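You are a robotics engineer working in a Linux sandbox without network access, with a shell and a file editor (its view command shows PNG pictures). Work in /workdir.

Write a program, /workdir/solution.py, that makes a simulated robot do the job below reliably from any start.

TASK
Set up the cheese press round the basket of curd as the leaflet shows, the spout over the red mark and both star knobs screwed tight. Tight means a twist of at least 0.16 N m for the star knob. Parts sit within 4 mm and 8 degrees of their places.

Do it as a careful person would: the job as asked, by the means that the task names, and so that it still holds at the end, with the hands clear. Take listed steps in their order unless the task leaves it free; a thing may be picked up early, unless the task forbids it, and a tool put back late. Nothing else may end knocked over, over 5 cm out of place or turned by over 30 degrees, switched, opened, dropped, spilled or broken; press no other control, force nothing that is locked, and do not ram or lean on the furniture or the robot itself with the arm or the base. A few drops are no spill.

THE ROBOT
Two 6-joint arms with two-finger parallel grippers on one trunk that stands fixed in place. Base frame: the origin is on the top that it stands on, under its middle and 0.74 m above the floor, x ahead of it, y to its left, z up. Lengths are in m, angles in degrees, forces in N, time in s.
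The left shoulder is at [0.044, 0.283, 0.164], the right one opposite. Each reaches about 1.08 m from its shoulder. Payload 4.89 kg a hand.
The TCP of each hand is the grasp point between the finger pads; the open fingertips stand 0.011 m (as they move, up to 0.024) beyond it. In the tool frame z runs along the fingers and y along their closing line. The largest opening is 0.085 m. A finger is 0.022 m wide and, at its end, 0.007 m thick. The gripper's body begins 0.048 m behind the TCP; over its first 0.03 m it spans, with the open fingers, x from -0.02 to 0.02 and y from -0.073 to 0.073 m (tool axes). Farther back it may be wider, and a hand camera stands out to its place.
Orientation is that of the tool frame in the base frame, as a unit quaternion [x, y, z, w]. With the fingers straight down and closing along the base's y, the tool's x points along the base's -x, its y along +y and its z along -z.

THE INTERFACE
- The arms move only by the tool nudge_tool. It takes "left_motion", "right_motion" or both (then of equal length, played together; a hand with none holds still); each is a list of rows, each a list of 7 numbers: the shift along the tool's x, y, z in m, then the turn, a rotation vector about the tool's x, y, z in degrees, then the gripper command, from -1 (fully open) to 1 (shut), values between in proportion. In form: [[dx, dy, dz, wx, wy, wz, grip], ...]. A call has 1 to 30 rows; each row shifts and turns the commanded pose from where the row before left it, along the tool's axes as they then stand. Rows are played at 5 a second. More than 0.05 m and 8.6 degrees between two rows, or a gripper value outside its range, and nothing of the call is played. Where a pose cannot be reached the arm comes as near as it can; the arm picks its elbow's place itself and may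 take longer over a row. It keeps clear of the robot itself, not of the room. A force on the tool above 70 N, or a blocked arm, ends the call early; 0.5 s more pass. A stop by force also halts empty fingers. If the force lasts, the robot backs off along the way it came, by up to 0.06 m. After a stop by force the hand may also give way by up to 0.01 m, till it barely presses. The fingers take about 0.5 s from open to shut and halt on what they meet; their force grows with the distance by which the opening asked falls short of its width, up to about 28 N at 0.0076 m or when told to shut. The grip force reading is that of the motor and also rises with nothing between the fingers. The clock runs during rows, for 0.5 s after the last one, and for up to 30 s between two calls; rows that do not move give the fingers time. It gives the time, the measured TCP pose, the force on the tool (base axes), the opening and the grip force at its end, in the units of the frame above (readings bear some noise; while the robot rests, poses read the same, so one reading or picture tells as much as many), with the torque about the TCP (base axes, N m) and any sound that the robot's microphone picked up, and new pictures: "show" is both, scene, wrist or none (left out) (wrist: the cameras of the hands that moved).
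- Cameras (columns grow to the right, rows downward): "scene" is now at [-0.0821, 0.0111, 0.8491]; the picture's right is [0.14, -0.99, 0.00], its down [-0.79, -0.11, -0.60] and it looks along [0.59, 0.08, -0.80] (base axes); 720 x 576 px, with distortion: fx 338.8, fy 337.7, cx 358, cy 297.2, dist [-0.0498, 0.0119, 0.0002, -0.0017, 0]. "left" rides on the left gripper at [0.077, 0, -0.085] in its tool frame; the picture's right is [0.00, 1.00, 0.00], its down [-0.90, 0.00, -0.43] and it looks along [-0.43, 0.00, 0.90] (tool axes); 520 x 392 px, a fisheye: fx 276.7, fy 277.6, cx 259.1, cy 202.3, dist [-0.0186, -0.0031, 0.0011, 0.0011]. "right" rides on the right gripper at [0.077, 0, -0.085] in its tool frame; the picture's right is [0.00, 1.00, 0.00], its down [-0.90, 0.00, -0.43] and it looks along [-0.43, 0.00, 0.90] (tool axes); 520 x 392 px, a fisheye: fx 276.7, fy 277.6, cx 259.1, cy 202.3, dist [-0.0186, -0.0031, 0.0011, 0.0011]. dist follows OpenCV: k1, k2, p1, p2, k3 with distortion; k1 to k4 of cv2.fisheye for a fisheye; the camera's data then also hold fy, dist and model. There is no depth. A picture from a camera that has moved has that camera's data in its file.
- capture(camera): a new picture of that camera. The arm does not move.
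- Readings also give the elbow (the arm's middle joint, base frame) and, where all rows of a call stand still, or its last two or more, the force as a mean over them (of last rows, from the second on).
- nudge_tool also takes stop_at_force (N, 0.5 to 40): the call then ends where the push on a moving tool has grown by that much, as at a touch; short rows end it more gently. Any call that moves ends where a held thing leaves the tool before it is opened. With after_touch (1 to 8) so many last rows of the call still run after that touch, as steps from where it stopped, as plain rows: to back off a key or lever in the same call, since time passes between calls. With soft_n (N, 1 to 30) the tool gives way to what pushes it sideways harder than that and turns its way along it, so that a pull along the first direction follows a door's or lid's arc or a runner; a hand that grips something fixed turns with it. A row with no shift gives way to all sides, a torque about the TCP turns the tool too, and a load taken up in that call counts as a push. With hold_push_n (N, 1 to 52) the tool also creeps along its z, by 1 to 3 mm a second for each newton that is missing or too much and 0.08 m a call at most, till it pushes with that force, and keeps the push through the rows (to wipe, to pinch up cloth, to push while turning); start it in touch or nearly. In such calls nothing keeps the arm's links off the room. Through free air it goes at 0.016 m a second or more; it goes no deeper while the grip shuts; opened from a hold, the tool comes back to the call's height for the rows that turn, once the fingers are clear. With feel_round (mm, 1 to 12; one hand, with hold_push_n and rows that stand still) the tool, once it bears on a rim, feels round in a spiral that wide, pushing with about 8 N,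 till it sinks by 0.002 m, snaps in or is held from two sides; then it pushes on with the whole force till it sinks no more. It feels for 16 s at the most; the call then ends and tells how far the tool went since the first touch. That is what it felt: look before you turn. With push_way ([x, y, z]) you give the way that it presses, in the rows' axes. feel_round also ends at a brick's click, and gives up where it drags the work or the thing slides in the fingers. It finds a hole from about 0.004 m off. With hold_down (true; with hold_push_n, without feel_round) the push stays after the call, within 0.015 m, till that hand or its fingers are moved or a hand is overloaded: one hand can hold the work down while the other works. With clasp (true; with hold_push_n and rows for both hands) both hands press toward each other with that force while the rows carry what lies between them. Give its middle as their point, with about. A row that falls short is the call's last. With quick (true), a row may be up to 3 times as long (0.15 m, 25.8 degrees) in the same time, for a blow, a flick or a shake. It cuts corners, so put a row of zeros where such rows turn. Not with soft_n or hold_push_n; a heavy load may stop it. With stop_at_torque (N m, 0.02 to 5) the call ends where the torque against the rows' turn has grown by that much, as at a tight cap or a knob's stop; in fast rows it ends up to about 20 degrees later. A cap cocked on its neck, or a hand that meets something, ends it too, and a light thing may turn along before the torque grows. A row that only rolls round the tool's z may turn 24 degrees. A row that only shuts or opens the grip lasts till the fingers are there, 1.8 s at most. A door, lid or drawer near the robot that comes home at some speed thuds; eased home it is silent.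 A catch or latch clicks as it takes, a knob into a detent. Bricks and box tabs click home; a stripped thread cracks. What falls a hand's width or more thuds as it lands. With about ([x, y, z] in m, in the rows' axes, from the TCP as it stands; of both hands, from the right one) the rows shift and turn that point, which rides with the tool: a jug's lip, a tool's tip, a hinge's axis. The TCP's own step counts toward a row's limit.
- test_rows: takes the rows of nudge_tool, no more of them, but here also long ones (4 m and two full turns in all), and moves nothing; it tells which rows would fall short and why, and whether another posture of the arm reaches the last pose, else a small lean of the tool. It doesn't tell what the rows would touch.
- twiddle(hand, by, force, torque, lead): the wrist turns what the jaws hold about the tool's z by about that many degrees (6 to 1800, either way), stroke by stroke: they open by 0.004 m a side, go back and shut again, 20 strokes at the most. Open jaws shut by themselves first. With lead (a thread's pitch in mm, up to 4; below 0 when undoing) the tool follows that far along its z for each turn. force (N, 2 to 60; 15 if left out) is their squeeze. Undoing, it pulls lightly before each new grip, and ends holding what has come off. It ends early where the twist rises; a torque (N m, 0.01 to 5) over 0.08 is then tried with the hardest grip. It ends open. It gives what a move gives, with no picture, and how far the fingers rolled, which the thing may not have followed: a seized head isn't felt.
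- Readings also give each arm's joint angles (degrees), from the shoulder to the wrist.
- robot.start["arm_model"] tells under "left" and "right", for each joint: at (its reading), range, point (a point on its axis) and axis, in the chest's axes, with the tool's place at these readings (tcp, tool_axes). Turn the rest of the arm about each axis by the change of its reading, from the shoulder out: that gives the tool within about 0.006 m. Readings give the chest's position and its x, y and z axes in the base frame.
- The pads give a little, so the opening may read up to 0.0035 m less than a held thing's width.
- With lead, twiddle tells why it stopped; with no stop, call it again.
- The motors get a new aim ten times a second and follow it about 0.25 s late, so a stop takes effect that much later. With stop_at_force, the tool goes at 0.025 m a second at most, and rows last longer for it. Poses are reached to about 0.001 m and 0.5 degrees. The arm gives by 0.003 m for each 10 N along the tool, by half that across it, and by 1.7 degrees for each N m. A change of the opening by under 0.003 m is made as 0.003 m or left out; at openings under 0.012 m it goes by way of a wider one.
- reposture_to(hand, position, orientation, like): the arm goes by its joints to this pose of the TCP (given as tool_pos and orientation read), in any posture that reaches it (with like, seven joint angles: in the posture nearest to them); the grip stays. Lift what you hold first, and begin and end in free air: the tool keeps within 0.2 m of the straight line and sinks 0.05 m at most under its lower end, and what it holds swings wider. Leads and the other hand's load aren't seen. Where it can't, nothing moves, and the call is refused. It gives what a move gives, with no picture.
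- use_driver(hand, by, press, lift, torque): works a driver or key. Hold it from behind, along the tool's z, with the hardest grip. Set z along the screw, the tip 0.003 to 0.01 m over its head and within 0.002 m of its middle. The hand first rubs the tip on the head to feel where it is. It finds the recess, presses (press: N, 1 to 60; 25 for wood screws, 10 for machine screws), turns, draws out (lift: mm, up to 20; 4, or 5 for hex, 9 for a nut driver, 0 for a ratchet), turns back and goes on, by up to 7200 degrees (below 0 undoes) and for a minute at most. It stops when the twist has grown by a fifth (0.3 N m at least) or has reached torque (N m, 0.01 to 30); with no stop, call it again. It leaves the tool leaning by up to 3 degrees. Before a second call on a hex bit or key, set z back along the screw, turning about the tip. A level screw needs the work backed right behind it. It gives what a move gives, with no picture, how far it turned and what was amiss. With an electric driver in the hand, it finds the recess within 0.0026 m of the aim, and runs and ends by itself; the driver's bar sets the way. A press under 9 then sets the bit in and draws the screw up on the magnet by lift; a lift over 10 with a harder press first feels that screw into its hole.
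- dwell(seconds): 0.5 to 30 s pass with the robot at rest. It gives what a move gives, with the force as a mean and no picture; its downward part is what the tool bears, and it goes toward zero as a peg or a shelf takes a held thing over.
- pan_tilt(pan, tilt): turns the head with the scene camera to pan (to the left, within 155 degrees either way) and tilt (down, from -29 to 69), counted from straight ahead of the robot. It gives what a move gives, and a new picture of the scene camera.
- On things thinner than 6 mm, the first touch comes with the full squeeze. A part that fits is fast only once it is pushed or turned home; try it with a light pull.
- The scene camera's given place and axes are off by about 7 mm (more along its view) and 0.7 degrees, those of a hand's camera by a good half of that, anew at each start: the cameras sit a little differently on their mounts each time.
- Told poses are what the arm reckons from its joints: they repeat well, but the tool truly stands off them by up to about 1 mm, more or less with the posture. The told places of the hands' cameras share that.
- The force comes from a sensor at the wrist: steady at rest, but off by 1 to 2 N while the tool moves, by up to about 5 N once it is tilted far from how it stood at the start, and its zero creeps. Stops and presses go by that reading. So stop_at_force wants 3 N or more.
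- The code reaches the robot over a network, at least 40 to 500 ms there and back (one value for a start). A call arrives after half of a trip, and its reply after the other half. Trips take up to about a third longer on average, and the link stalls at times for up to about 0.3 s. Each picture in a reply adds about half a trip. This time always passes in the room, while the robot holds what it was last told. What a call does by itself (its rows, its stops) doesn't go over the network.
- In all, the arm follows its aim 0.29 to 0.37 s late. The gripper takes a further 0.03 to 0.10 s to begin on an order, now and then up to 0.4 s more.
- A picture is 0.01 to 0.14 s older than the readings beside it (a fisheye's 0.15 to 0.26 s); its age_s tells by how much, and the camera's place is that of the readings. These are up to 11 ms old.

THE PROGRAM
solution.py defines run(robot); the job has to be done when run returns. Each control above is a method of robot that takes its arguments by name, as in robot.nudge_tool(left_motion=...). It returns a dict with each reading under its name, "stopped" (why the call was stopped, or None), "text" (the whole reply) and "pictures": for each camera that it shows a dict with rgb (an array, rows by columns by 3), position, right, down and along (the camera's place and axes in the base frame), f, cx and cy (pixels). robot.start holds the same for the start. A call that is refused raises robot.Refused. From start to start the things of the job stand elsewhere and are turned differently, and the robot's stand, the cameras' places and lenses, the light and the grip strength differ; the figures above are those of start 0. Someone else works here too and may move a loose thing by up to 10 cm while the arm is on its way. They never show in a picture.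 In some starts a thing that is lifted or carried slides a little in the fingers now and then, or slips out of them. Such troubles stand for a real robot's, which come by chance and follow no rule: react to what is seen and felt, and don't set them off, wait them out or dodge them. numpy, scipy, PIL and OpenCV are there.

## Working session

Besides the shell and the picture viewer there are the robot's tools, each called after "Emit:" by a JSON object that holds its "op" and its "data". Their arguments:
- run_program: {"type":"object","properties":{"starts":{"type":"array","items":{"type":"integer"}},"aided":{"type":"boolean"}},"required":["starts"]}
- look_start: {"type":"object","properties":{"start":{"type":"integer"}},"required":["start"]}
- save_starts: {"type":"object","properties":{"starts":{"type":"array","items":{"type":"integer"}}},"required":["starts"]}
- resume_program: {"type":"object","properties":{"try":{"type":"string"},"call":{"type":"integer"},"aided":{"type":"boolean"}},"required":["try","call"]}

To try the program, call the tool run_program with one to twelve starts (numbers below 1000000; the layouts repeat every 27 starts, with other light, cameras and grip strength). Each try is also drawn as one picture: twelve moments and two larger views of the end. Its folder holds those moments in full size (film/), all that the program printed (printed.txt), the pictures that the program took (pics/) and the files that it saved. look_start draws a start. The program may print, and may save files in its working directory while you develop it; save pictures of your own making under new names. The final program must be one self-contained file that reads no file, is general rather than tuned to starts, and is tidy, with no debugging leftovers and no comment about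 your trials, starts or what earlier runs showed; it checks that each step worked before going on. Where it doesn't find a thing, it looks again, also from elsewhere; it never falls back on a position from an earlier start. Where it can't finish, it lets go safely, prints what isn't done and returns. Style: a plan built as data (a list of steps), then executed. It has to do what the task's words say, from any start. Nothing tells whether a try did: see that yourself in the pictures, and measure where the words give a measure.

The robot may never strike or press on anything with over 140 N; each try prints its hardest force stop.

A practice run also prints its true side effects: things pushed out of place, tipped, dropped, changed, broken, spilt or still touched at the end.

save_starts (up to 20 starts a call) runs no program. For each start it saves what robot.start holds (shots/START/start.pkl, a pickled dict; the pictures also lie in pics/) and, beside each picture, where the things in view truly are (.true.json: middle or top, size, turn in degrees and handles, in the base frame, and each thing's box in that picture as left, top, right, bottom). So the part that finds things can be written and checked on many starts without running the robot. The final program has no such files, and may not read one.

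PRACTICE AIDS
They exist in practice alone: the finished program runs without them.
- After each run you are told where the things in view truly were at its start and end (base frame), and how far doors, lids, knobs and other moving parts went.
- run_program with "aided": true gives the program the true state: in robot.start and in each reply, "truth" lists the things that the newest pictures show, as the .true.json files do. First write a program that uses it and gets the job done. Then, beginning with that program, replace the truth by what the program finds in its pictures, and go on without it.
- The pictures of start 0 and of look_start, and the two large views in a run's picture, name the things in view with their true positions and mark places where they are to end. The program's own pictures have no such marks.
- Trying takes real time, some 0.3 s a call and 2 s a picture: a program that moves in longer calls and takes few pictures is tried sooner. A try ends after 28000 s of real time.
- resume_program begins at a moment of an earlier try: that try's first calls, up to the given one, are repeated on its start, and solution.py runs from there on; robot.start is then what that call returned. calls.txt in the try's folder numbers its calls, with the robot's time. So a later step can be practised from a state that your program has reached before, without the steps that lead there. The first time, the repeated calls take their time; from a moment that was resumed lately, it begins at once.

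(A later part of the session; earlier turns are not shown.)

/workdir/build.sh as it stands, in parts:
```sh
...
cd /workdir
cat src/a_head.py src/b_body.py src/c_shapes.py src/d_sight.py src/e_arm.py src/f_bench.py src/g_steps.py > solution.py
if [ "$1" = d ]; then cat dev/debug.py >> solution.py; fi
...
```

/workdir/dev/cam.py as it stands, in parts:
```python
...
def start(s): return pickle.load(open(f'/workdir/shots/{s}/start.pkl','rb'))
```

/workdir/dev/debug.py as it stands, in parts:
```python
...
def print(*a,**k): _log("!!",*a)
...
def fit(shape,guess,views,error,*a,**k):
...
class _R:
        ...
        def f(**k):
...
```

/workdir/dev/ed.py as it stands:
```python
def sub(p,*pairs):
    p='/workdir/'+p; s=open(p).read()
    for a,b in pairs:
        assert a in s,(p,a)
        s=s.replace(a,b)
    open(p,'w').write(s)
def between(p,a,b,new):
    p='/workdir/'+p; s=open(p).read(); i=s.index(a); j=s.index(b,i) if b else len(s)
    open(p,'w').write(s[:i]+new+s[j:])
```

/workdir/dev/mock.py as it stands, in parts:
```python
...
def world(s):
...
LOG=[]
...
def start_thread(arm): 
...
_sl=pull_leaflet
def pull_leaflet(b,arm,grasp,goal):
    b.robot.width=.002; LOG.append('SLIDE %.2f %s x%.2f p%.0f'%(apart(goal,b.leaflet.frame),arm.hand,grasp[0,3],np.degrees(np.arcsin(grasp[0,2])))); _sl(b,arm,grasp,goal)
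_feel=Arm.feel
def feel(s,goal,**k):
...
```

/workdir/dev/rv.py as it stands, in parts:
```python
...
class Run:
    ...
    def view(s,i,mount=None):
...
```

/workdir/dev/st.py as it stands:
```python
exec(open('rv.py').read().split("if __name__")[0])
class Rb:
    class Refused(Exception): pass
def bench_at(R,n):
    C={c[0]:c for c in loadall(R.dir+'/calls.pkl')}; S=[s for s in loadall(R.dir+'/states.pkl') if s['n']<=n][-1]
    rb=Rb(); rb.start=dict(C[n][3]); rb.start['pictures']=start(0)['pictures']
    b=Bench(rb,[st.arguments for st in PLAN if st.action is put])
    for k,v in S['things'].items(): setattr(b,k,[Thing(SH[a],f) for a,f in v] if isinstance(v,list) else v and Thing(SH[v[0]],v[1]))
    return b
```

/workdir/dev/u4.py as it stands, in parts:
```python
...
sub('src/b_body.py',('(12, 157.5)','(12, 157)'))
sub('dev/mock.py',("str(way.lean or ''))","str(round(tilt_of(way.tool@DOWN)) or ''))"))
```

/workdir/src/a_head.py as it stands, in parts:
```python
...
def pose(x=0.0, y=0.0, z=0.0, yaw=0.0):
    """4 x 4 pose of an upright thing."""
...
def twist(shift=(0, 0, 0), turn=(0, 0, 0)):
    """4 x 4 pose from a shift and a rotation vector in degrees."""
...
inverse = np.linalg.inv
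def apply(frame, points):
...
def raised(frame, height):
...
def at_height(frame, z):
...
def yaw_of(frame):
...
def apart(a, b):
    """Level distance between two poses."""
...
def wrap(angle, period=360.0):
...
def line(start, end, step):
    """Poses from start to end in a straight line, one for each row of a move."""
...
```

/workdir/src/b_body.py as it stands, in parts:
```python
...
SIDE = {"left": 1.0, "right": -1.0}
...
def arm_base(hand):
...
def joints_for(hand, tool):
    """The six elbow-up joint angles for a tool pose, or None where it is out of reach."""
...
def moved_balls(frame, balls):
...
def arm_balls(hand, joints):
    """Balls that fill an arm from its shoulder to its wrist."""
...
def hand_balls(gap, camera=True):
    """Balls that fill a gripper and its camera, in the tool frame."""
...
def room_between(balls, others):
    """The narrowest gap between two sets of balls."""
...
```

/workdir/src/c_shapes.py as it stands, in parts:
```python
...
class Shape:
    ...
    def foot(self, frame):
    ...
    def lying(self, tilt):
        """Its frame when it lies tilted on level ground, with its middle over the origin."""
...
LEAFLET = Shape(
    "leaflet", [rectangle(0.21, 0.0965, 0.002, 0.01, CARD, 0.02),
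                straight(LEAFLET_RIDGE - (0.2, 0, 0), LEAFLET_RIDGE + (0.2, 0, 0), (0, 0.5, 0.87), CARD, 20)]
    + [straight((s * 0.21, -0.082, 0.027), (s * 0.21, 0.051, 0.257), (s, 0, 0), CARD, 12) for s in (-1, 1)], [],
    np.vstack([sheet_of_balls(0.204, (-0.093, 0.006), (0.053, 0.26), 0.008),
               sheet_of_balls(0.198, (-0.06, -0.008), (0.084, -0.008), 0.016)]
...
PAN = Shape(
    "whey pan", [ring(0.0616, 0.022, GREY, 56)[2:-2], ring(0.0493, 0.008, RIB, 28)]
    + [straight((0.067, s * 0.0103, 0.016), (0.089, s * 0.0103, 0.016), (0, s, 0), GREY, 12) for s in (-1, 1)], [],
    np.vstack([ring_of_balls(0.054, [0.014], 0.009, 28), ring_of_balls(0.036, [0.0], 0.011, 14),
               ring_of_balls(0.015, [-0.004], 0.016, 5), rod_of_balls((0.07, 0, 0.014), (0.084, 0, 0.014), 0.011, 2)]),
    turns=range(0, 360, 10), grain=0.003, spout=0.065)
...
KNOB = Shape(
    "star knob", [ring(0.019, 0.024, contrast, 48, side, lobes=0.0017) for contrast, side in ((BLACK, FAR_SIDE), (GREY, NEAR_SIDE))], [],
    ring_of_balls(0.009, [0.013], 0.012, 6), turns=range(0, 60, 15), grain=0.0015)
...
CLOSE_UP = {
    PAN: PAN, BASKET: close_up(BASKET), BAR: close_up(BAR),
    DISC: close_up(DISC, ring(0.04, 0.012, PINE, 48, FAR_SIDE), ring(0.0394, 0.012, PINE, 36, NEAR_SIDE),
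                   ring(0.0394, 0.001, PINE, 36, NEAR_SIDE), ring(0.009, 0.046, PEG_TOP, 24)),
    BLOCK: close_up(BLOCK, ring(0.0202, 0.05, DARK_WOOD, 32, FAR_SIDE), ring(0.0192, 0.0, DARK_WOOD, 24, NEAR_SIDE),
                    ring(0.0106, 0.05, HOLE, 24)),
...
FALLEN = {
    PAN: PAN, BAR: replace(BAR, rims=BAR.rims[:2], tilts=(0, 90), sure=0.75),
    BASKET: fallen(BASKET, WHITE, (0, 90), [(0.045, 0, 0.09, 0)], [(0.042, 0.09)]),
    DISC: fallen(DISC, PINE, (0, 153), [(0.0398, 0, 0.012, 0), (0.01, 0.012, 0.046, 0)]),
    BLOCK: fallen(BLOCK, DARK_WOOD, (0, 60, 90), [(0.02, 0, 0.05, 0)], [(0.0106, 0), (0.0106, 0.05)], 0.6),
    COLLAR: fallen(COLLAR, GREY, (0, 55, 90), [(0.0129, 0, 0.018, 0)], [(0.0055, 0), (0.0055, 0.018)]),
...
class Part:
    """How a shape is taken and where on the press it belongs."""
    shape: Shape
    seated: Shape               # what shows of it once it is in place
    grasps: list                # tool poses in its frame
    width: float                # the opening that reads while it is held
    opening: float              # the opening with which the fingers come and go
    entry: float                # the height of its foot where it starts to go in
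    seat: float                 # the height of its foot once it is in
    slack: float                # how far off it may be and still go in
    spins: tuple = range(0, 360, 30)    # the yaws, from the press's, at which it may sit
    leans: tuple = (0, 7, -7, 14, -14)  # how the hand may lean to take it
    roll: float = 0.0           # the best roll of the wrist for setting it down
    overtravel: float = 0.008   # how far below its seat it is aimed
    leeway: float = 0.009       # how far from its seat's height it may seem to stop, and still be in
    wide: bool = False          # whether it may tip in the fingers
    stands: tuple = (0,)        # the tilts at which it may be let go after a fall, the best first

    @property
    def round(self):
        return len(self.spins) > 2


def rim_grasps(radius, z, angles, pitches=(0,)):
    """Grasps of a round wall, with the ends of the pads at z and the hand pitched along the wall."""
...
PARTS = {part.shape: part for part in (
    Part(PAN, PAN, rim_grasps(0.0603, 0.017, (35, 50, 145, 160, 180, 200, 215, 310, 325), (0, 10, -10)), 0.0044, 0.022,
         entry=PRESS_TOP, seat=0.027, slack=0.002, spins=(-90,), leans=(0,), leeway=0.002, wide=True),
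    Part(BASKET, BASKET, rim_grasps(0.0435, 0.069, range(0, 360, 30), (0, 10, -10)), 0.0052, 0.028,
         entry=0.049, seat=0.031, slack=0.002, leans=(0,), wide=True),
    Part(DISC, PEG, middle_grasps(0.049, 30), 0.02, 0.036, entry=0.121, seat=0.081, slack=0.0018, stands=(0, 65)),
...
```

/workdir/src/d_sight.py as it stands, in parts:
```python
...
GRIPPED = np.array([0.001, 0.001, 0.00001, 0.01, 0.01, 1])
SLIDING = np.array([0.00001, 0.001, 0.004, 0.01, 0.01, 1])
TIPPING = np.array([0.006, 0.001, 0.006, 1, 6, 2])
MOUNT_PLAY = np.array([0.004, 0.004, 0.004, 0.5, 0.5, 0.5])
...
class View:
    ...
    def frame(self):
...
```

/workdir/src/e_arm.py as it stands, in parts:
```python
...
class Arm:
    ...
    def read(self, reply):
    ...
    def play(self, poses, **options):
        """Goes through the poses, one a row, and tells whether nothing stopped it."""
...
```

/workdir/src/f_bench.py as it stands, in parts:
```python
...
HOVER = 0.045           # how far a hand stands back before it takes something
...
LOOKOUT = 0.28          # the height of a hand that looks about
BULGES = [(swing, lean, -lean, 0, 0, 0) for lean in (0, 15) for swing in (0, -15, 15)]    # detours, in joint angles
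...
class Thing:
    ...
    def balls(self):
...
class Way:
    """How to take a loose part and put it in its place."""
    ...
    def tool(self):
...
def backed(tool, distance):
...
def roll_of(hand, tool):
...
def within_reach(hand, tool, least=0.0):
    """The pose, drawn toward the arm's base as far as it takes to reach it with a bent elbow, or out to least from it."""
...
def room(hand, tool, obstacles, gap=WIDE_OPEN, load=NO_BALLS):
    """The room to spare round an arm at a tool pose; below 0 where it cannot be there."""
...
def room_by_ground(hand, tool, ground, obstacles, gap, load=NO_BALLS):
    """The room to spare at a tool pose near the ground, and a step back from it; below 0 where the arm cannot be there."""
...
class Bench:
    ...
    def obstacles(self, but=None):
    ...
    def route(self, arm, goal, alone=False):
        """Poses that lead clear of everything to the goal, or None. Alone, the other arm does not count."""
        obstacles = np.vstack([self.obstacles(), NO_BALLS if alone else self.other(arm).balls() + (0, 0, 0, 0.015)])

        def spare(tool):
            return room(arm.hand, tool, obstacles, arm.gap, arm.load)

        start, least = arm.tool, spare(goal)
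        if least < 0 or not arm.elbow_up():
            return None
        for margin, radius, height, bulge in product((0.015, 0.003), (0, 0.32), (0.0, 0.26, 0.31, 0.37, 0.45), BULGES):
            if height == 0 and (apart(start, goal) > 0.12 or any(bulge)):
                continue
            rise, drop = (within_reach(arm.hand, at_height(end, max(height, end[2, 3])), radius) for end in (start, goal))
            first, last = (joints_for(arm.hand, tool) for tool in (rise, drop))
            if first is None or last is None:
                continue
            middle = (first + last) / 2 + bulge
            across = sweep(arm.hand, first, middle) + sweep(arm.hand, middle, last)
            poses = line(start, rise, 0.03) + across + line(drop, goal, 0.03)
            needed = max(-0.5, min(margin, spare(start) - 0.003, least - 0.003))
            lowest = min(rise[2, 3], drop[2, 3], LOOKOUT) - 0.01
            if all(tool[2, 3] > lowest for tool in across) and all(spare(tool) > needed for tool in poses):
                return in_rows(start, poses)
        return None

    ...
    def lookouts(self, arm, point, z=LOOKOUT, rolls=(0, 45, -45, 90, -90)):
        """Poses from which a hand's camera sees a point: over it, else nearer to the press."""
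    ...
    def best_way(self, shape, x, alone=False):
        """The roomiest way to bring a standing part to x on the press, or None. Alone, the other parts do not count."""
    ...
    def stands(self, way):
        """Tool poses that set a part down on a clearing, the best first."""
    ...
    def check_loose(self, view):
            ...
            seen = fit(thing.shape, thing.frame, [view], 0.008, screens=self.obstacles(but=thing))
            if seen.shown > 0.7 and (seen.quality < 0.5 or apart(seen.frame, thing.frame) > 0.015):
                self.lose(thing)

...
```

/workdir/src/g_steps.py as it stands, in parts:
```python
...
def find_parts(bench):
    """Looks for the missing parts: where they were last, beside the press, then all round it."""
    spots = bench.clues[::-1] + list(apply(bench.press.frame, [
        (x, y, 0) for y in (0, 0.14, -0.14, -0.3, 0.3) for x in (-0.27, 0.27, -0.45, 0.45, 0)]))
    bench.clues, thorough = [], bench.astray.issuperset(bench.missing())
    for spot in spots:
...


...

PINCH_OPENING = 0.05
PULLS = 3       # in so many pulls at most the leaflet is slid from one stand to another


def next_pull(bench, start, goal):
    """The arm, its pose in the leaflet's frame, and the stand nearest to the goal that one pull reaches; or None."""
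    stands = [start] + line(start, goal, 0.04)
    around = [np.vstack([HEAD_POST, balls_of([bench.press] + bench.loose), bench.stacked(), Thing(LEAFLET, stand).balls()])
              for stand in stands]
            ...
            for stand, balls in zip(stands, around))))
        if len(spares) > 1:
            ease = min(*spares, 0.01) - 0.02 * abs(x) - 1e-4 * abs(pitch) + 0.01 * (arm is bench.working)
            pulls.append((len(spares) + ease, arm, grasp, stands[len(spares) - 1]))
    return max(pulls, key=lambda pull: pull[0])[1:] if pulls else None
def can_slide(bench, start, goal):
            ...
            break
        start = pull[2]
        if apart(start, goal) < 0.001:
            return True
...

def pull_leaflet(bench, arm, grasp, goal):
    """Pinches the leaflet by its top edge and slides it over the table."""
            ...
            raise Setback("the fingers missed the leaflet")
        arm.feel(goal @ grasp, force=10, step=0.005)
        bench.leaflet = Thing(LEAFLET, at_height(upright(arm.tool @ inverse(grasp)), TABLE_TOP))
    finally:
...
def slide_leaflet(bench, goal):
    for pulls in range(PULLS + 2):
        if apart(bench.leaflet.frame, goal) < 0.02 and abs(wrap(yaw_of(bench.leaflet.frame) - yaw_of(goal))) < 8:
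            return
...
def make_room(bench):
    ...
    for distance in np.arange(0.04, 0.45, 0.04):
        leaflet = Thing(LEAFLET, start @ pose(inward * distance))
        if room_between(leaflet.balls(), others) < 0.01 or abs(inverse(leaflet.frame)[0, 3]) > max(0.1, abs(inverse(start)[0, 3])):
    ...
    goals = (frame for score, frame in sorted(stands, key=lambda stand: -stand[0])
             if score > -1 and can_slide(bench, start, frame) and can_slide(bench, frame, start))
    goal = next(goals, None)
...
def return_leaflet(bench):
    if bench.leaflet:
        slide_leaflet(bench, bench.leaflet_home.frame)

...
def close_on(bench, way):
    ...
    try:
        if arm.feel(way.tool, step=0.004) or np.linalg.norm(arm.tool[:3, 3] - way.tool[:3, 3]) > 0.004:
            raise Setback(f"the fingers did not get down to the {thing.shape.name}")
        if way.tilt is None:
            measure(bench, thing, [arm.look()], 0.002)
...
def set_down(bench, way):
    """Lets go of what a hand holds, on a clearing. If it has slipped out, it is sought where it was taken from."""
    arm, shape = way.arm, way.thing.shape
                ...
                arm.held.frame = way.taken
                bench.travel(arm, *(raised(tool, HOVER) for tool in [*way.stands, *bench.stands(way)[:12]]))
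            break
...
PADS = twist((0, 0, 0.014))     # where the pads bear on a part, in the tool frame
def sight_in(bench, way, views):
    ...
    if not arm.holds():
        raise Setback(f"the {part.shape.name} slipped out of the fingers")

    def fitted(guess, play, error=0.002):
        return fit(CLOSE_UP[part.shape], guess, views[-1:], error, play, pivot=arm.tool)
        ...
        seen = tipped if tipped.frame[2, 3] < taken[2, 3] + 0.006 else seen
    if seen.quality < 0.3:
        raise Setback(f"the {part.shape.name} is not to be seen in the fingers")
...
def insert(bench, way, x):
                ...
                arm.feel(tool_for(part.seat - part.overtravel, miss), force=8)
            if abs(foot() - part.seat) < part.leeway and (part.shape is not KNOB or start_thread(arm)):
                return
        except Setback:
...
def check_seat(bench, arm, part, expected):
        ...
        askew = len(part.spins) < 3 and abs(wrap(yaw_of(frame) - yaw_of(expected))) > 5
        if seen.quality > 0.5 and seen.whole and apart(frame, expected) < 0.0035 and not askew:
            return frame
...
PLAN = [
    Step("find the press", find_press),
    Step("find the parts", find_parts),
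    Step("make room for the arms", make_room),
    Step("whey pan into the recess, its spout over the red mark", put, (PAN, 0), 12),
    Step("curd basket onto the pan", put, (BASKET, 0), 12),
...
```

```bash
cd /workdir/dev && cat > x12.py <<'E'
exec(open('st.py').read())
R=Run('26.109'); b=bench_at(R,105); arm=b.working=b.arms[1]; b.loose=[t for t in b.loose if t.shape is not PAN]
th=Thing(PAN,pose(0.4456,-0.0079,0.0318,-32.2)); tool=np.array([0.4087,0.0398,0.0678])
g=min(PARTS[PAN].grasps,key=lambda g:np.linalg.norm((th.frame@g)[:3,3]-tool)+abs(wrap(yaw_of(th.frame@g)+142.2))/1000)
way=Way(th,arm,g,.0044,.022); way.taken=inverse(g); arm.held=Thing(PAN,way.taken)
S=b.stands(way); print(len(S),[(c.shape.name[-5:],c.frame[:2,3].round(2)) for c in b.clearings])
for t in S[:12]:
    goal=raised(t,HOVER); obst=np.vstack([b.obstacles(),b.arms[0].balls()+(0,0,0,.015)])
    print(t[:3,3].round(3),round(roll_of('right',t)),room('right',goal,obst,arm.gap,arm.load),room('right',arm.tool,obst,arm.gap,arm.load),b.route(arm,goal) is not None)
print(roll_of('right',arm.tool),arm.joints)
E
python3 x12.py
```

```text
0 [('asket', array([ 0.11, -0.17])), ('ollar', array([ 0.23, -0.14])), ('y pan', array([ 0.19, -0.29])), ('ollar', array([ 0.19, -0.08])), (' disc', array([0.64, 0.12])), (' knob', array([0.55, 0.28])), (' knob', array([0.5 , 0.24])), ('block', array([0.58, 0.19]))]
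70.2326994860205 [ 39.2   0.2 100.3  99.3  93.3 -68.6]
```

```bash
cd /workdir/dev && cat >> x12.py <<'E'
over=FALLEN[PAN].lying(0)@g; print(over[:3,3],np.min(moved_balls(over, hand_balls(.022)) @ (0, 0, 1, -1)))
c=[c for c in b.clearings if c.shape is PAN][0]; load=moved_balls(inverse(g),PAN.balls)
for yaw in range(0,360,30):
    t=pose(*c.frame[:3,3],yaw)@over; j=joints_for('right',t)
    if j is None: print(yaw,None); continue
    L=arm_balls('right',j); H=moved_balls(t,hand_balls(.022)); P=moved_balls(t,load); O=b.obstacles()
    print(yaw,np.round([room_between(L,O)-.008,room_between(H,O)-.002,room_between(P,O)-.002,room_between(H,L[:26])-.015,room_between(P,L[:26])-.015,room_by_ground('right',t,0,O,.022,load)],3),joints_for('right',at_height(t,LOOKOUT)) is not None)
E
python3 x12.py | tail -13
```

```text
[-0.0567  0.0206  0.028 ] 0.004000000000000005
0 None
30 None
60 None
90 None
120 None
150 None
180 None
210 None
240 None
270 None
300 None
330 None
```

```bash
cd /workdir/dev && grep -H check_loose ../runs/02[56]*/log.txt | sed 's/.*runs.//; s/.log.txt//; s/check_loose + ..//' | tr '\n' ' ' | sed 's/  */ /g; s/_start/./g'; cat > x13.py <<'E'
exec(open('st.py').read())
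import re
rows=[]
for d in sorted(glob.glob('/workdir/runs/026*')):
    R=Run('26.'+d.split('start')[1]); L=open(d+'/log.txt').read()
    for m in re.finditer(r'\[(\d+) \d+\] > take',L):
        n=int(m[1]); b=bench_at(R,n); vs=[i for i,v in R.views.items() if v['n']>n]
        if not vs: continue
        v=R.view(vs[0],next(f['mount'] for f in R.fits if f['n']>n and f['shape']!='leaflet'))
        if not v.camera.fisheye: continue
        for t in b.loose:
            s=fit(t.shape,t.frame,[v],.008,screens=b.obstacles(but=t)); ray=t.frame[:3,3]-v.frame[:3,3]
            if s.shown>.7: rows.append((R.dir[-3:],n,t.shape.name,s.quality,np.linalg.norm(ray),np.degrees(np.arccos(-ray[2]/np.linalg.norm(ray))),apart(s.frame,t.frame)))
print(); print(len(rows))
for r in rows:
    if r[3]<.55 or r[6]>.012: print(r[:3],np.round(r[3:],3))
E
python3 x13.py | cut -c1-100 | head -40
```

```text
025.58:[235 504] - ['star knob'] 025.60:[349 658] - ['star knob'] 026.105:[23 58] - ['thrust collar'] 026.109:[117 343] - ['curd basket'] 026.109:[231 687] - ['star knob'] Traceback (most recent call last):
  File "/workdir/dev/x13.py", line 7, in <module>
    n=int(m[1]); b=bench_at(R,n); vs=[i for i,v in R.views.items() if v['n']>n]
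                   ~~~~~~~~^^^^^
  File "<string>", line 7, in bench_at
  File "f_bench", line 116, in __init__
  File "e_arm", line 21, in __init__
  File "e_arm", line 27, in read
KeyError: 'left_tool_pos'
```

```bash
cd /workdir/dev && sed -i 's/rb.start=dict(C\[n\]\[3\])/rb.start={k:v for i in range(1,n+1) for k,v in C[i][3].items()}/' st.py && python3 x13.py | cut -c1-100 | head -50
```

```text
320
('100', 118, 'pressing block') [0.04  0.292 5.083 0.01 ]
('100', 133, 'pressing block') [ 0.097  0.186 40.526  0.013]
('102', 72, 'pressing disc') [0.125 0.297 5.308 0.006]
('103', 51, 'curd basket') [0.066 0.318 8.287 0.003]
('105', 20, 'thrust collar') [ 0.417  0.316 30.607  0.005]
('106', 251, 'pressing block') [0.    0.287 3.7   0.006]
('107', 74, 'pressing disc') [ 0.5    0.451 39.786  0.007]
('109', 114, 'curd basket') [ 0.406  0.408 43.262  0.001]
('109', 114, 'whey pan') [ 0.074  0.415 44.358  0.011]
('109', 228, 'star knob') [ 0.438  0.707 66.213  0.007]
('109', 411, 'whey pan') [ 0.098  0.298 30.028  0.004]
('109', 453, 'curd basket') [ 0.99   0.335 13.14   0.015]
('110', 29, 'whey pan') [ 0.163  0.317 31.607  0.022]
```

```bash
cd /workdir/dev && cat > e2.py <<'E'
exec(open('ed.py').read())
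sub('src/c_shapes.py',("rim_grasps(0.0603, 0.017,","rim_grasps(0.0603, 0.0152,"),
("leans=(0,), leeway=0.002, wide=True)","leans=(0,), leeway=0.002, stray=0.0025, wide=True)"),
("""    wide: bool = False ""","""    stray: float = 0.0035       # how far beside its seat it may seem to lie, and still be in
    wide: bool = False """))
sub('src/d_sight.py',("TIPPING = np.array([0.006, 0.001, 0.006, 1, 6, 2])","TIPPING = np.array([0.008, 0.001, 0.008, 1.5, 8, 4])"))
sub('src/f_bench.py',("(seen.quality < 0.5 or apart(seen.frame, thing.frame) > 0.015)","(seen.quality < 0.35 or apart(seen.frame, thing.frame) > 0.015)"),
("(0.0, 0.26, 0.31, 0.37, 0.45), BULGES):\n            if height == 0 and (apart(start, goal) > 0.12 or any(bulge)):\n                continue\n",
 "heights, BULGES):\n            if height < 0.2 and any(bulge):\n                continue\n"),
("""        for margin, radius, height, bulge in""","""        near, low = apart(start, goal) < 0.12, apart(start, goal) < 0.26 and max(start[2, 3], goal[2, 3]) < 0.14
        heights = [0.0] * near + [0.14] * int(low) + [0.26, 0.31, 0.37, 0.45]
        for margin, radius, height, bulge in"""))
sub('src/g_steps.py',
("""    spots = bench.clues[::-1] + list(apply(bench.press.frame, [
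        (x, y, 0) for y in (0, 0.14, -0.14, -0.3, 0.3) for x in (-0.27, 0.27, -0.45, 0.45, 0)]))
""","""    spots = list(apply(bench.press.frame, [(x, y, 0) for y in (0, 0.14, -0.14, -0.3, 0.3, 0.5) for x in (-0.27, 0.27, -0.45, 0.45, 0)]))
    if bench.clues:
        spots = bench.clues[::-1] + sorted(spots, key=lambda spot: np.linalg.norm(spot - bench.clues[-1]))
"""),
("""        if arm.feel(way.tool, step=0.004) or np.linalg.norm(arm.tool[:3, 3] - way.tool[:3, 3]) > 0.004:
""","""        arm.feel(way.tool, step=0.004)
        if np.linalg.norm(arm.tool[:3, 3] - way.tool[:3, 3]) > 0.004:
"""),
("[*way.stands, *bench.stands(way)[:12]]","[*way.stands, way.tool, *bench.stands(way)[:12]]"),
("Lets go of what a hand holds, on a clearing. If it","Lets go of what a hand holds, on a clearing or where it was. If it"),
("""            if abs(foot() - part.seat) < part.leeway and (part.shape is not KNOB or start_thread(arm)):
""","""            if foot() < part.seat + part.leeway and (part.shape is not KNOB or foot() > part.seat - part.leeway and start_thread(arm)):
"""),
("apart(frame, expected) < 0.0035","apart(frame, expected) < part.stray"))
between('src/g_steps.py',"    def fitted(guess, play, error=0.002):","    if seen.quality < 0.3:",'''    pads = arm.tool @ PADS

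    def turned(*turn):
        return pads @ twist(turn=turn) @ inverse(PADS) @ way.taken

    def fitted(guesses, play, error=0.002):
        sightings = [fit(CLOSE_UP[part.shape], guess, views[-1:], error, play, pivot=pads) for guess in guesses]
        return max(sightings, key=lambda seen: seen.quality - (seen.frame[2, 3] > taken[2, 3] + 0.006))

    # A part that was taken with a lean may keep some of it, and then holds the fingers farther apart.
    taken = turned(-np.sign(way.lean) * np.clip(4400 * (arm.gap - way.width), 0, 0.85 * abs(way.lean)), 0, 0)
    seen = fitted([raised(taken, -drop) for drop in (0, 0.004, 0.008, 0.012)], SLIDING)
    if abs(seen.frame[2, 3] - taken[2, 3]) < 0.0018:
        seen = fitted([taken], GRIPPED)
    if part.wide:
        guesses = [raised(turned(0, pitch, 0), -drop) for pitch, drop in product((-6, 0, 6), (0, 0.006))]
        tipped = fitted([seen.frame, arm.tool @ arm.held.frame] + guesses, TIPPING, 0.006)
        if tipped.quality > seen.quality + 0.06 and tipped.frame[2, 3] < taken[2, 3] + 0.006:
            seen = tipped
''')
sub('src/g_steps.py',("""slipped out of the fingers")

    pads""","""slipped out of the fingers")
    pads"""))
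# leaflet
between('src/g_steps.py',"def next_pull(","    around = [",'''def off_the_robot(stand):
    """A stand for the leaflet, drawn forward a little if its foot would rub on an arm's pedestal."""
    pedestals = np.array([(*arm_base(hand)[:2], 0, PEDESTAL) for hand in SIDE])
    nearby = [stand @ pose(y=-distance) for distance in np.arange(0, 0.025, 0.003)]
    return next((frame for frame in nearby if room_between(Thing(LEAFLET, frame).balls(), pedestals) > 0), nearby[-1])


def next_pull(bench, start, goal):
    """The arm, its pose in the leaflet's frame, and the stands toward the goal that one pull leads through; or None."""
    stands = [start] + [off_the_robot(stand) for stand in [start] + line(start, goal, 0.04)[:-1]] + [goal]
''')
sub('src/g_steps.py',("if len(spares) > 1:","if len(spares) > 2:"),("stands[len(spares) - 1]))","stands[1:len(spares)]))"),
("start = pull[2]\n","start = pull[2][-1]\n"),
("def pull_leaflet(bench, arm, grasp, goal):","def pull_leaflet(bench, arm, grasp, stands):"),
("""        arm.feel(goal @ grasp, force=10, step=0.005)
""","""        tools = [arm.tool] + [stand @ grasp for stand in stands]
        arm.play([tool for leg in zip(tools, tools[1:]) for tool in line(*leg, 0.005)], stop_at_force=10)
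"""),
("PINCH_OPENING = 0.05\n","PINCH_OPENING = 0.05\nPEDESTAL = 0.1  # the radius that is kept clear round the foot of an arm\n"),
("apart(bench.leaflet.frame, goal) < 0.02 and","apart(bench.leaflet.frame, goal) < 0.016 and"),
("leaflet = Thing(LEAFLET, start @ pose(inward * distance))","leaflet = Thing(LEAFLET, off_the_robot(start @ pose(inward * distance)))"),
("can_slide(bench, frame, start))","can_slide(bench, frame, off_the_robot(start)))"),
("""    if bench.leaflet:
        slide_leaflet(bench, bench.leaflet_home.frame)""","""    if bench.leaflet is not bench.leaflet_home:
        slide_leaflet(bench, off_the_robot(bench.leaflet_home.frame))"""))
sub('dev/mock.py',("def pull_leaflet(b,arm,grasp,goal):\n    b.robot.width=.002; LOG.append('SLIDE %.2f %s x%.2f p%.0f'%(apart(goal,b.leaflet.frame)","def pull_leaflet(b,arm,grasp,goal):\n    b.robot.width=.002; LOG.append('SLIDE %.2f/%.3f %s x%.2f p%.0f'%(apart(goal[-1],b.leaflet.frame),apart(goal[-1],b.leaflet_home.frame)"))
E
python3 e2.py && cd .. && ./build.sh && cd dev && (python3 mock.py "(0,8,10,13,1)" > /tmp/m1 2>&1 &  python3 mock.py "(16,19,25,26)" > /tmp/m2 2>&1; wait); cat /tmp/m1 /tmp/m2 | sed 's/park[lr]([^)]*)/P/g; s/rows.*calls [0-9]*//' | cut -c1-260
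```

```text
1762 solution.py
0 21s  P cal6 cal1 look look look SLIDE 0.16/0.160 right x0.00 p30 pan:r basket:r disc:l P cal6 block:l bar:l collar:l collar:l knob:l knob:l SLIDE 0.16/0.000 left x-0.00 p45 P P
8 18s  P cal6 cal1 look look look SLIDE 0.12/0.120 right x0.00 p30 pan:r basket:r disc:l P cal6 block:l bar:l collar:l collar:l knob:l knob:l SLIDE 0.12/0.000 left x0.12 p0 P
10 19s  P cal6 cal1 look look look SLIDE 0.12/0.120 left x0.12 p0 pan:r P cal6 basket:r disc:l P block:l bar:l collar:l collar:l knob:l knob:l SLIDE 0.12/0.000 left x0.12 p0 P
13 14s  P cal6 cal1 look look look SLIDE 0.08/0.080 right x0.00 p30 pan:r basket:r disc:l P cal6 block:l bar:l collar:l collar:l knob:l knob:l SLIDE 0.08/0.000 left x-0.00 p-30 P
1 6s  P cal6 cal1 look look look pan:r10 basket:r disc:r block:r bar:r7 collar:r collar:r knob:r knob:r P
16 16s  P cal6 cal1 look look look SLIDE 0.08/0.080 right x-0.12 p0 pan:r basket:r disc:l P cal6 block:l bar:l collar:l collar:l knob:l knob:l SLIDE 0.08/0.000 left x-0.00 p-30 P
19 17s  P cal6 cal1 look look look SLIDE 0.08/0.080 left x0.12 p0 pan:r P cal6 basket:r disc:l P block:l bar:l collar:l collar:l knob:l knob:l SLIDE 0.08/0.000 left x0.12 p0 P
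25 50s  P P cal6 cal1 look look look SLIDE 0.32/0.320 right x0.06 p-45 pan:r P !!!whey pan into the recess, its spout over the red mark: the right arm finds no clear way
26 14s  P cal6 cal1 look look look SLIDE 0.08/0.080 right x0.00 p30 pan:r basket:r disc:l P cal6 block:l bar:l collar:l collar:l knob:l knob:l SLIDE 0.08/0.000 left x0.18 p-0 P
```

```bash
cd /workdir/dev && cat > x14.py <<'E'
exec(open('mock.py').read().split("if __name__")[0])
import traceback
B=world(25)
for st in PLAN[:4]:
    try: st.action(B,*st.arguments)
    except Setback as e: print(''.join(traceback.format_exc().split('File')[-4:])[-600:]); break
print(LOG); print('leaflet',B.leaflet.frame[:2,3],yaw_of(B.leaflet.frame))
for a in B.arms: print(a.hand,a.tool[:3,3].round(3),a.joints.round(0),a.held is not None)
way=B.best_way(PAN,0); arm=way.arm; print(arm.hand,way.tool[:3,3],way.score)
goals=[within_reach(arm.hand, backed(way.tool, back)) for back in (0.15, 0.11, 0.2)]+B.lookouts(arm,way.thing.frame[:3,3])[:3]
print([round(room(arm.hand,g,B.obstacles(),arm.gap),3) for g in goals],'start',room(arm.hand,arm.tool,B.obstacles(),arm.gap))
print([B.route(arm,g,alone=True) is not None for g in goals],[B.route(arm,g) is not None for g in goals])
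E
python3 x14.py
```

```text
 "g_steps", line 425, in put
   "<string>", line 56, in take
   "g_steps", line 269, in take
   "f_bench", line 192, in travel
Setback: the right arm finds no clear way

['parkl(14,0.45)', 'parkr(-16,0.45)', 'cal6', 'cal1', 'look', 'look', 'look', 'SLIDE 0.32/0.320 right x0.06 p-45', 'pan:r', 'parkl(34,0.60)']
leaflet [ 0.2308 -0.012 ] 90.40000000000008
left [0.208 0.159 0.6  ] [ 34. -16.  63.  47.  90.  -0.] False
right [0.159 0.079 0.292] [ 77.  27.  67.  50. 120.  12.] FalseTraceback (most recent call last):
  File "/workdir/dev/x14.py", line 9, in <module>
    way=B.best_way(PAN,0); arm=way.arm; print(arm.hand,way.tool[:3,3],way.score)
                               ^^^^^^^
AttributeError: 'NoneType' object has no attribute 'arm'
```

```bash
cd /workdir; ls; wc -l src/*.py; cat build.sh; cat src/a_head.py src/b_body.py
```

```text
build.sh
dev
keep
m.png
m2.png
pics
runs
shots
solution.py
src
start0
   92 src/a_head.py
  110 src/b_body.py
  261 src/c_shapes.py
  263 src/d_sight.py
  100 src/e_arm.py
  376 src/f_bench.py
  560 src/g_steps.py
 1762 total
#!/bin/bash
cd /workdir
cat src/a_head.py src/b_body.py src/c_shapes.py src/d_sight.py src/e_arm.py src/f_bench.py src/g_steps.py > solution.py
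if [ "$1" = d ]; then cat dev/debug.py >> solution.py; fi
if [ -n "$2" ]; then cat $2 >> solution.py; fi
python3 -c "import ast;ast.parse(open('/workdir/solution.py').read())" && wc -l solution.py
"""Sets up the cheese press: pan, basket, disc, block, bar, two collars, two star knobs."""
from collections import Counter
from contextlib import suppress
from dataclasses import dataclass, replace
from functools import lru_cache
from itertools import islice, product, takewhile

import cv2
import numpy as np
from scipy.spatial.distance import cdist
from scipy.spatial.transform import Rotation

UP = np.array([0.0, 0.0, 1.0])


# ---------------------------------------------------------------- poses

def pose(x=0.0, y=0.0, z=0.0, yaw=0.0):
    """4 x 4 pose of an upright thing."""
    c, s = np.cos(np.radians(yaw)), np.sin(np.radians(yaw))
    return np.array([[c, -s, 0, x], [s, c, 0, y], [0, 0, 1, z], [0, 0, 0, 1.0]])


def twist(shift=(0, 0, 0), turn=(0, 0, 0)):
    """4 x 4 pose from a shift and a rotation vector in degrees."""
    result = np.eye(4)
    result[:3, :3] = cv2.Rodrigues(np.radians(np.asarray(turn, float)))[0]
    result[:3, 3] = shift
    return result


DOWN = twist(turn=(0, 180, 0))
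inverse = np.linalg.inv


def apply(frame, points):
    return np.asarray(points) @ frame[:3, :3].T + frame[:3, 3]


def shifted(frame, shift):
    result = frame.copy()
    result[:3, 3] += shift
    return result


def raised(frame, height):
    return shifted(frame, height * UP)


def at_height(frame, z):
    return raised(frame, z - frame[2, 3])


def yaw_of(frame):
    return np.degrees(np.arctan2(frame[1, 0], frame[0, 0]))


def tilt_of(frame):
    return np.degrees(np.arccos(np.clip(frame[2, 2], -1, 1)))


def upright(frame):
    return pose(*frame[:3, 3], yaw_of(frame))


def turn_between(a, b):
    return Rotation.from_matrix(a[:3, :3].T @ b[:3, :3]).as_rotvec(degrees=True)


def apart(a, b):
    """Level distance between two poses."""
    return float(np.hypot(*(a[:2, 3] - b[:2, 3])))


def wrap(angle, period=360.0):
    return (angle + period / 2) % period - period / 2


def line(start, end, step):
    """Poses from start to end in a straight line, one for each row of a move."""
    shift, turn = end[:3, 3] - start[:3, 3], turn_between(start, end)
    count = max(1, int(np.ceil(max(np.linalg.norm(shift) / step, np.linalg.norm(turn) / 8))))
    return [shifted(start @ twist(turn=turn * share), shift * share) for share in np.arange(1, count + 1) / count]


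def in_rows(start, poses):
    """A finely spaced way, thinned out as far as the length of a row allows."""
    kept = [start]
    for tool, following in zip(poses, poses[1:] + [None]):
        if following is None or len(line(kept[-1], following, 0.04)) > 1:
            kept += line(kept[-1], tool, 0.04)
    return kept[1:]

# ---------------------------------------------------------------- the robot's body

SIDE = {"left": 1.0, "right": -1.0}
UPPER_ARM, FOREARM, WRIST, WRIST_OFFSET, HAND = 0.425, 0.392, 0.1, 0.134, 0.242
JOINT_LIMITS = np.array([(-168, 168), (-93, 110), (12, 157), (-64, 270), (-168, 168), (-170, 170)])
WIDE_OPEN, FINGERTIP = 0.085, 0.024
SHOULDER_BALLS = 26     # so many of an arm's balls are its shoulder and upper arm


def arm_base(hand):
    return np.array([0.06, 0.42 * SIDE[hand], 0.164])


def arm_axes(hand, heading):
    """Level directions ahead of an arm and toward its inner side."""
    c, s = np.cos(heading), np.sin(heading)
    return np.array([c, s, 0.0]), SIDE[hand] * np.array([s, -c, 0.0])


def joints_for(hand, tool):
    """The six elbow-up joint angles for a tool pose, or None where it is out of reach."""
    side, along = SIDE[hand], tool[:3, 2]
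    wrist = tool[:3, 3] - HAND * along - arm_base(hand)
    radius = np.hypot(wrist[0], wrist[1])
    if radius < WRIST_OFFSET + 0.04:
        return None
    heading = np.arctan2(wrist[1], wrist[0]) + side * np.arcsin(WRIST_OFFSET / radius)
    ahead, inward = arm_axes(hand, heading)
    link = side * np.cross(inward, along)
    link /= np.linalg.norm(link)
    out, up = (wrist - WRIST * link) @ ahead, wrist[2] - WRIST * link[2]
    bend = (out ** 2 + up ** 2 - UPPER_ARM ** 2 - FOREARM ** 2) / (2 * UPPER_ARM * FOREARM)
    elbow = np.arccos(np.clip(bend, -1, 1))
    lean = np.arctan2(out, up) - np.arctan2(FOREARM * np.sin(elbow), UPPER_ARM + FOREARM * np.cos(elbow))
    joints = np.degrees([-side * heading, lean, elbow,
                         lean + elbow - np.arctan2(link @ ahead, link[2]) + np.pi / 2,
                         np.arccos(inward @ along),
                         -side * np.arctan2(link @ tool[:3, 1], -link @ tool[:3, 0])])
    return joints if np.all((joints > JOINT_LIMITS[:, 0]) & (joints < JOINT_LIMITS[:, 1])) else None


def rod_of_balls(start, end, radius, count):
    """Rows of x, y, z, radius."""
    share = np.arange(count)[:, None] / max(count - 1, 1)
    return np.column_stack([np.multiply(start, 1 - share) + np.multiply(end, share), np.full(count, radius)])


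def moved_balls(frame, balls):
    return np.column_stack([apply(frame, balls[:, :3]), balls[:, 3]])


def linkage(hand, joints):
    """The way inward, the places of an arm's joints from its shoulder to its wrist, and the tool's pose."""
    side, (swing, lean, bend, droop, tip, roll) = SIDE[hand], np.radians(joints)
    ahead, inward = arm_axes(hand, -side * swing)
    upper, fore, link = (np.sin(angle) * ahead + np.cos(angle) * UP
                         for angle in (lean, lean + bend, lean + bend - droop + np.pi / 2))
    along = np.cos(tip) * inward + np.sin(tip) * side * np.cross(link, inward)
    across = side * np.sin(roll) * np.cross(along, link) - np.cos(roll) * link
    places = arm_base(hand) + np.cumsum([0.138 * inward, UPPER_ARM * upper, -0.131 * inward, FOREARM * fore,
                                         (WRIST_OFFSET - 0.007) * inward, WRIST * link], axis=0)
    tool = twist(places[-1] + HAND * along)
    tool[:3, :3] = np.column_stack([across, np.cross(along, across), along])
    return inward, places, tool


def arm_balls(hand, joints):
    """Balls that fill an arm from its shoulder to its wrist."""
    inward, (shoulder, elbow, crook, cuff, knuckle, wrist), tool = linkage(hand, joints)
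    return np.vstack([rod_of_balls(arm_base(hand), shoulder + 0.02 * inward, 0.062, 6),
                      rod_of_balls(shoulder, elbow, 0.056, 20),
                      rod_of_balls(elbow + 0.01 * inward, crook, 0.06, 5),
                      rod_of_balls(crook, cuff, 0.043, 12),
                      rod_of_balls(cuff - 0.02 * inward, knuckle, 0.046, 5),
                      rod_of_balls(knuckle - 0.2 * (wrist - knuckle), wrist, 0.046, 4),
                      rod_of_balls(wrist - 0.03 * tool[:3, 2], wrist + 0.1 * tool[:3, 2], 0.046, 5)])


@lru_cache(maxsize=None)
def hand_balls(gap, camera=True):
    """Balls that fill a gripper and its camera, in the tool frame."""
    balls = [rod_of_balls((0, 0, -0.14), (0, 0, -0.09), 0.043, 3),
             rod_of_balls((-0.035, 0, -0.1), (0.077, 0, -0.09), 0.023, 5 * camera)]
    for side in (-1, 1):
        pad, knee = side * (gap / 2 + 0.005), side * (0.036 + gap / 5)
        for edge in (-0.006, 0.006):
            balls.append(rod_of_balls((edge, pad, 0.018), (edge, pad, -0.012), 0.006, 5))
        balls.append(rod_of_balls((0, pad + side * 0.008, -0.02), (0, knee, -0.05), 0.014, 4))
        balls.append(rod_of_balls((0, knee, -0.05), (0, side * 0.04, -0.085), 0.02, 3))
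    return np.vstack(balls)


def whole_arm(hand, joints):
    return np.vstack([arm_balls(hand, joints), moved_balls(linkage(hand, joints)[2], hand_balls(WIDE_OPEN))])


HEAD_POST = np.vstack([rod_of_balls((-0.03, 0, 0), (-0.07, 0, 0.85), 0.05, 20),
                       rod_of_balls((-0.03, 0, 0.1), (0.04, 0, 0.1), 0.045, 3)])


def room_between(balls, others):
    """The narrowest gap between two sets of balls."""
    return float((cdist(balls[:, :3], others[:, :3]) - balls[:, 3:] - others[:, 3]).min())


def sweep(hand, start, end):
    """Tool poses from one set of joint angles to another, all joints turning evenly."""
    count = int(np.abs(end - start).max() / 3.5) + 1
    return [linkage(hand, start + (end - start) * share)[2] for share in np.arange(1, count + 1) / count]
```

```bash
cd /workdir; cat src/e_arm.py
```

```text
# ---------------------------------------------------------------- driving an arm

class Setback(Exception):
    """Something did not go as it should."""


class Defeat(Setback):
    """Something failed in such a way that another try is of no use."""


class Arm:
    """One arm with its latest readings. Every move starts from the measured pose."""

    def __init__(self, robot, hand):
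        self.robot, self.hand = robot, hand
        self.camera = Camera(robot.start["pictures"][hand])
        self.calibrated = False
        self.held = None            # the thing in its fingers, with its frame counted from the tool's
        self.read(robot.start)
        self.eye = apply(inverse(self.tool), robot.start["pictures"][hand]["position"])
        self.grip = float(np.clip(1 - 2 * self.gap / WIDE_OPEN, -1, 1))

    def read(self, reply):
        self.reply = reply
        self.tool = twist(reply[f"{self.hand}_tool_pos"])
        self.tool[:3, :3] = Rotation.from_quat(reply[f"{self.hand}_orientation"]).as_matrix()
        self.joints = np.delete(reply[f"{self.hand}_joint angles"], 2)
        self.gap = reply[f"{self.hand}_finger_gap"]
        self.force = np.array(reply[f"{self.hand}_wrist_force"])
        self.moment = np.array(reply[f"{self.hand}_moment"])

    @property
    def load(self):
        return self.held.balls() if self.held else NO_BALLS

    def holds(self):
        return self.held is not None and self.gap > 0.002

    def elbow_up(self):
        """Whether the arm stands in the posture that joints_for reckons with."""
        ahead, _ = arm_axes(self.hand, -SIDE[self.hand] * np.radians(self.joints[0]))
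        return self.joints[2] > 0 and ahead @ (self.tool[:3, 3] - arm_base(self.hand)) > 0

    def balls(self):
        return np.vstack([arm_balls(self.hand, self.joints),
                          moved_balls(self.tool, np.vstack([hand_balls(round(self.gap, 3)), self.load]))])

    def play(self, poses, **options):
        """Goes through the poses, one a row, and tells whether nothing stopped it."""
        rows = [[*map(float, apply(inverse(a), b[:3, 3])), *map(float, turn_between(a, b)), self.grip]
                for a, b in zip([self.tool] + poses, poses)]
        for first in range(0, len(rows), 30):
            self.read(self.robot.nudge_tool(**{f"{self.hand}_motion": rows[first:first + 30]}, **options))
            if self.reply["stopped"]:
                return False
        return True

    def follow(self, poses):
        """Goes through free air, and makes sure that it arrives."""
        arrived = self.play(poses)
        if not arrived or np.linalg.norm(self.tool[:3, 3] - poses[-1][:3, 3]) > 0.012:
            raise Setback(f"the {self.hand} arm did not arrive ({self.reply['stopped'] or 'it fell short'})")

    def refold(self, goal):
        """Goes to a pose by its joints, elbow up, and tells whether it could."""
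        try:
            self.read(self.robot.reposture_to(
                hand=self.hand, position=goal[:3, 3].tolist(), orientation=Rotation.from_matrix(goal[:3, :3]).as_quat().tolist(),
                like=np.insert(joints_for(self.hand, goal), 2, 0).tolist()))
        except self.robot.Refused:
            return False
        return self.elbow_up()

    def move(self, goal, step=0.02):
        self.follow(line(self.tool, goal, step))

    def settle(self, goal, within):
        """Moves to the goal, and makes up for what is missing."""
        for _ in range(4):
            self.move(goal, 0.015)
            if apart(self.tool, goal) < within and np.abs(turn_between(self.tool, goal)).max() < 0.4:
                break

    def feel(self, goal, force=4.0, step=0.002):
        """Moves gently toward the goal, and tells whether it touched something on the way."""
        return not self.play(line(self.tool, goal, step), stop_at_force=force)

    def rest(self, rows=3, **options):
        return self.play([self.tool] * rows, **options)

    def jaws(self, gap):
        self.grip = float(np.clip(1 - 2 * gap / WIDE_OPEN, -1, 1))
        self.rest(1)

    def look(self):
        self.rest(1, show="wrist")
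        fingers = moved_balls(self.tool, hand_balls(round(self.gap, 3), camera=False)) + (0, 0, 0, 0.002)
        return View(self.camera, {**self.reply["pictures"][self.hand], "position": apply(self.tool, self.eye)}, fingers)
```

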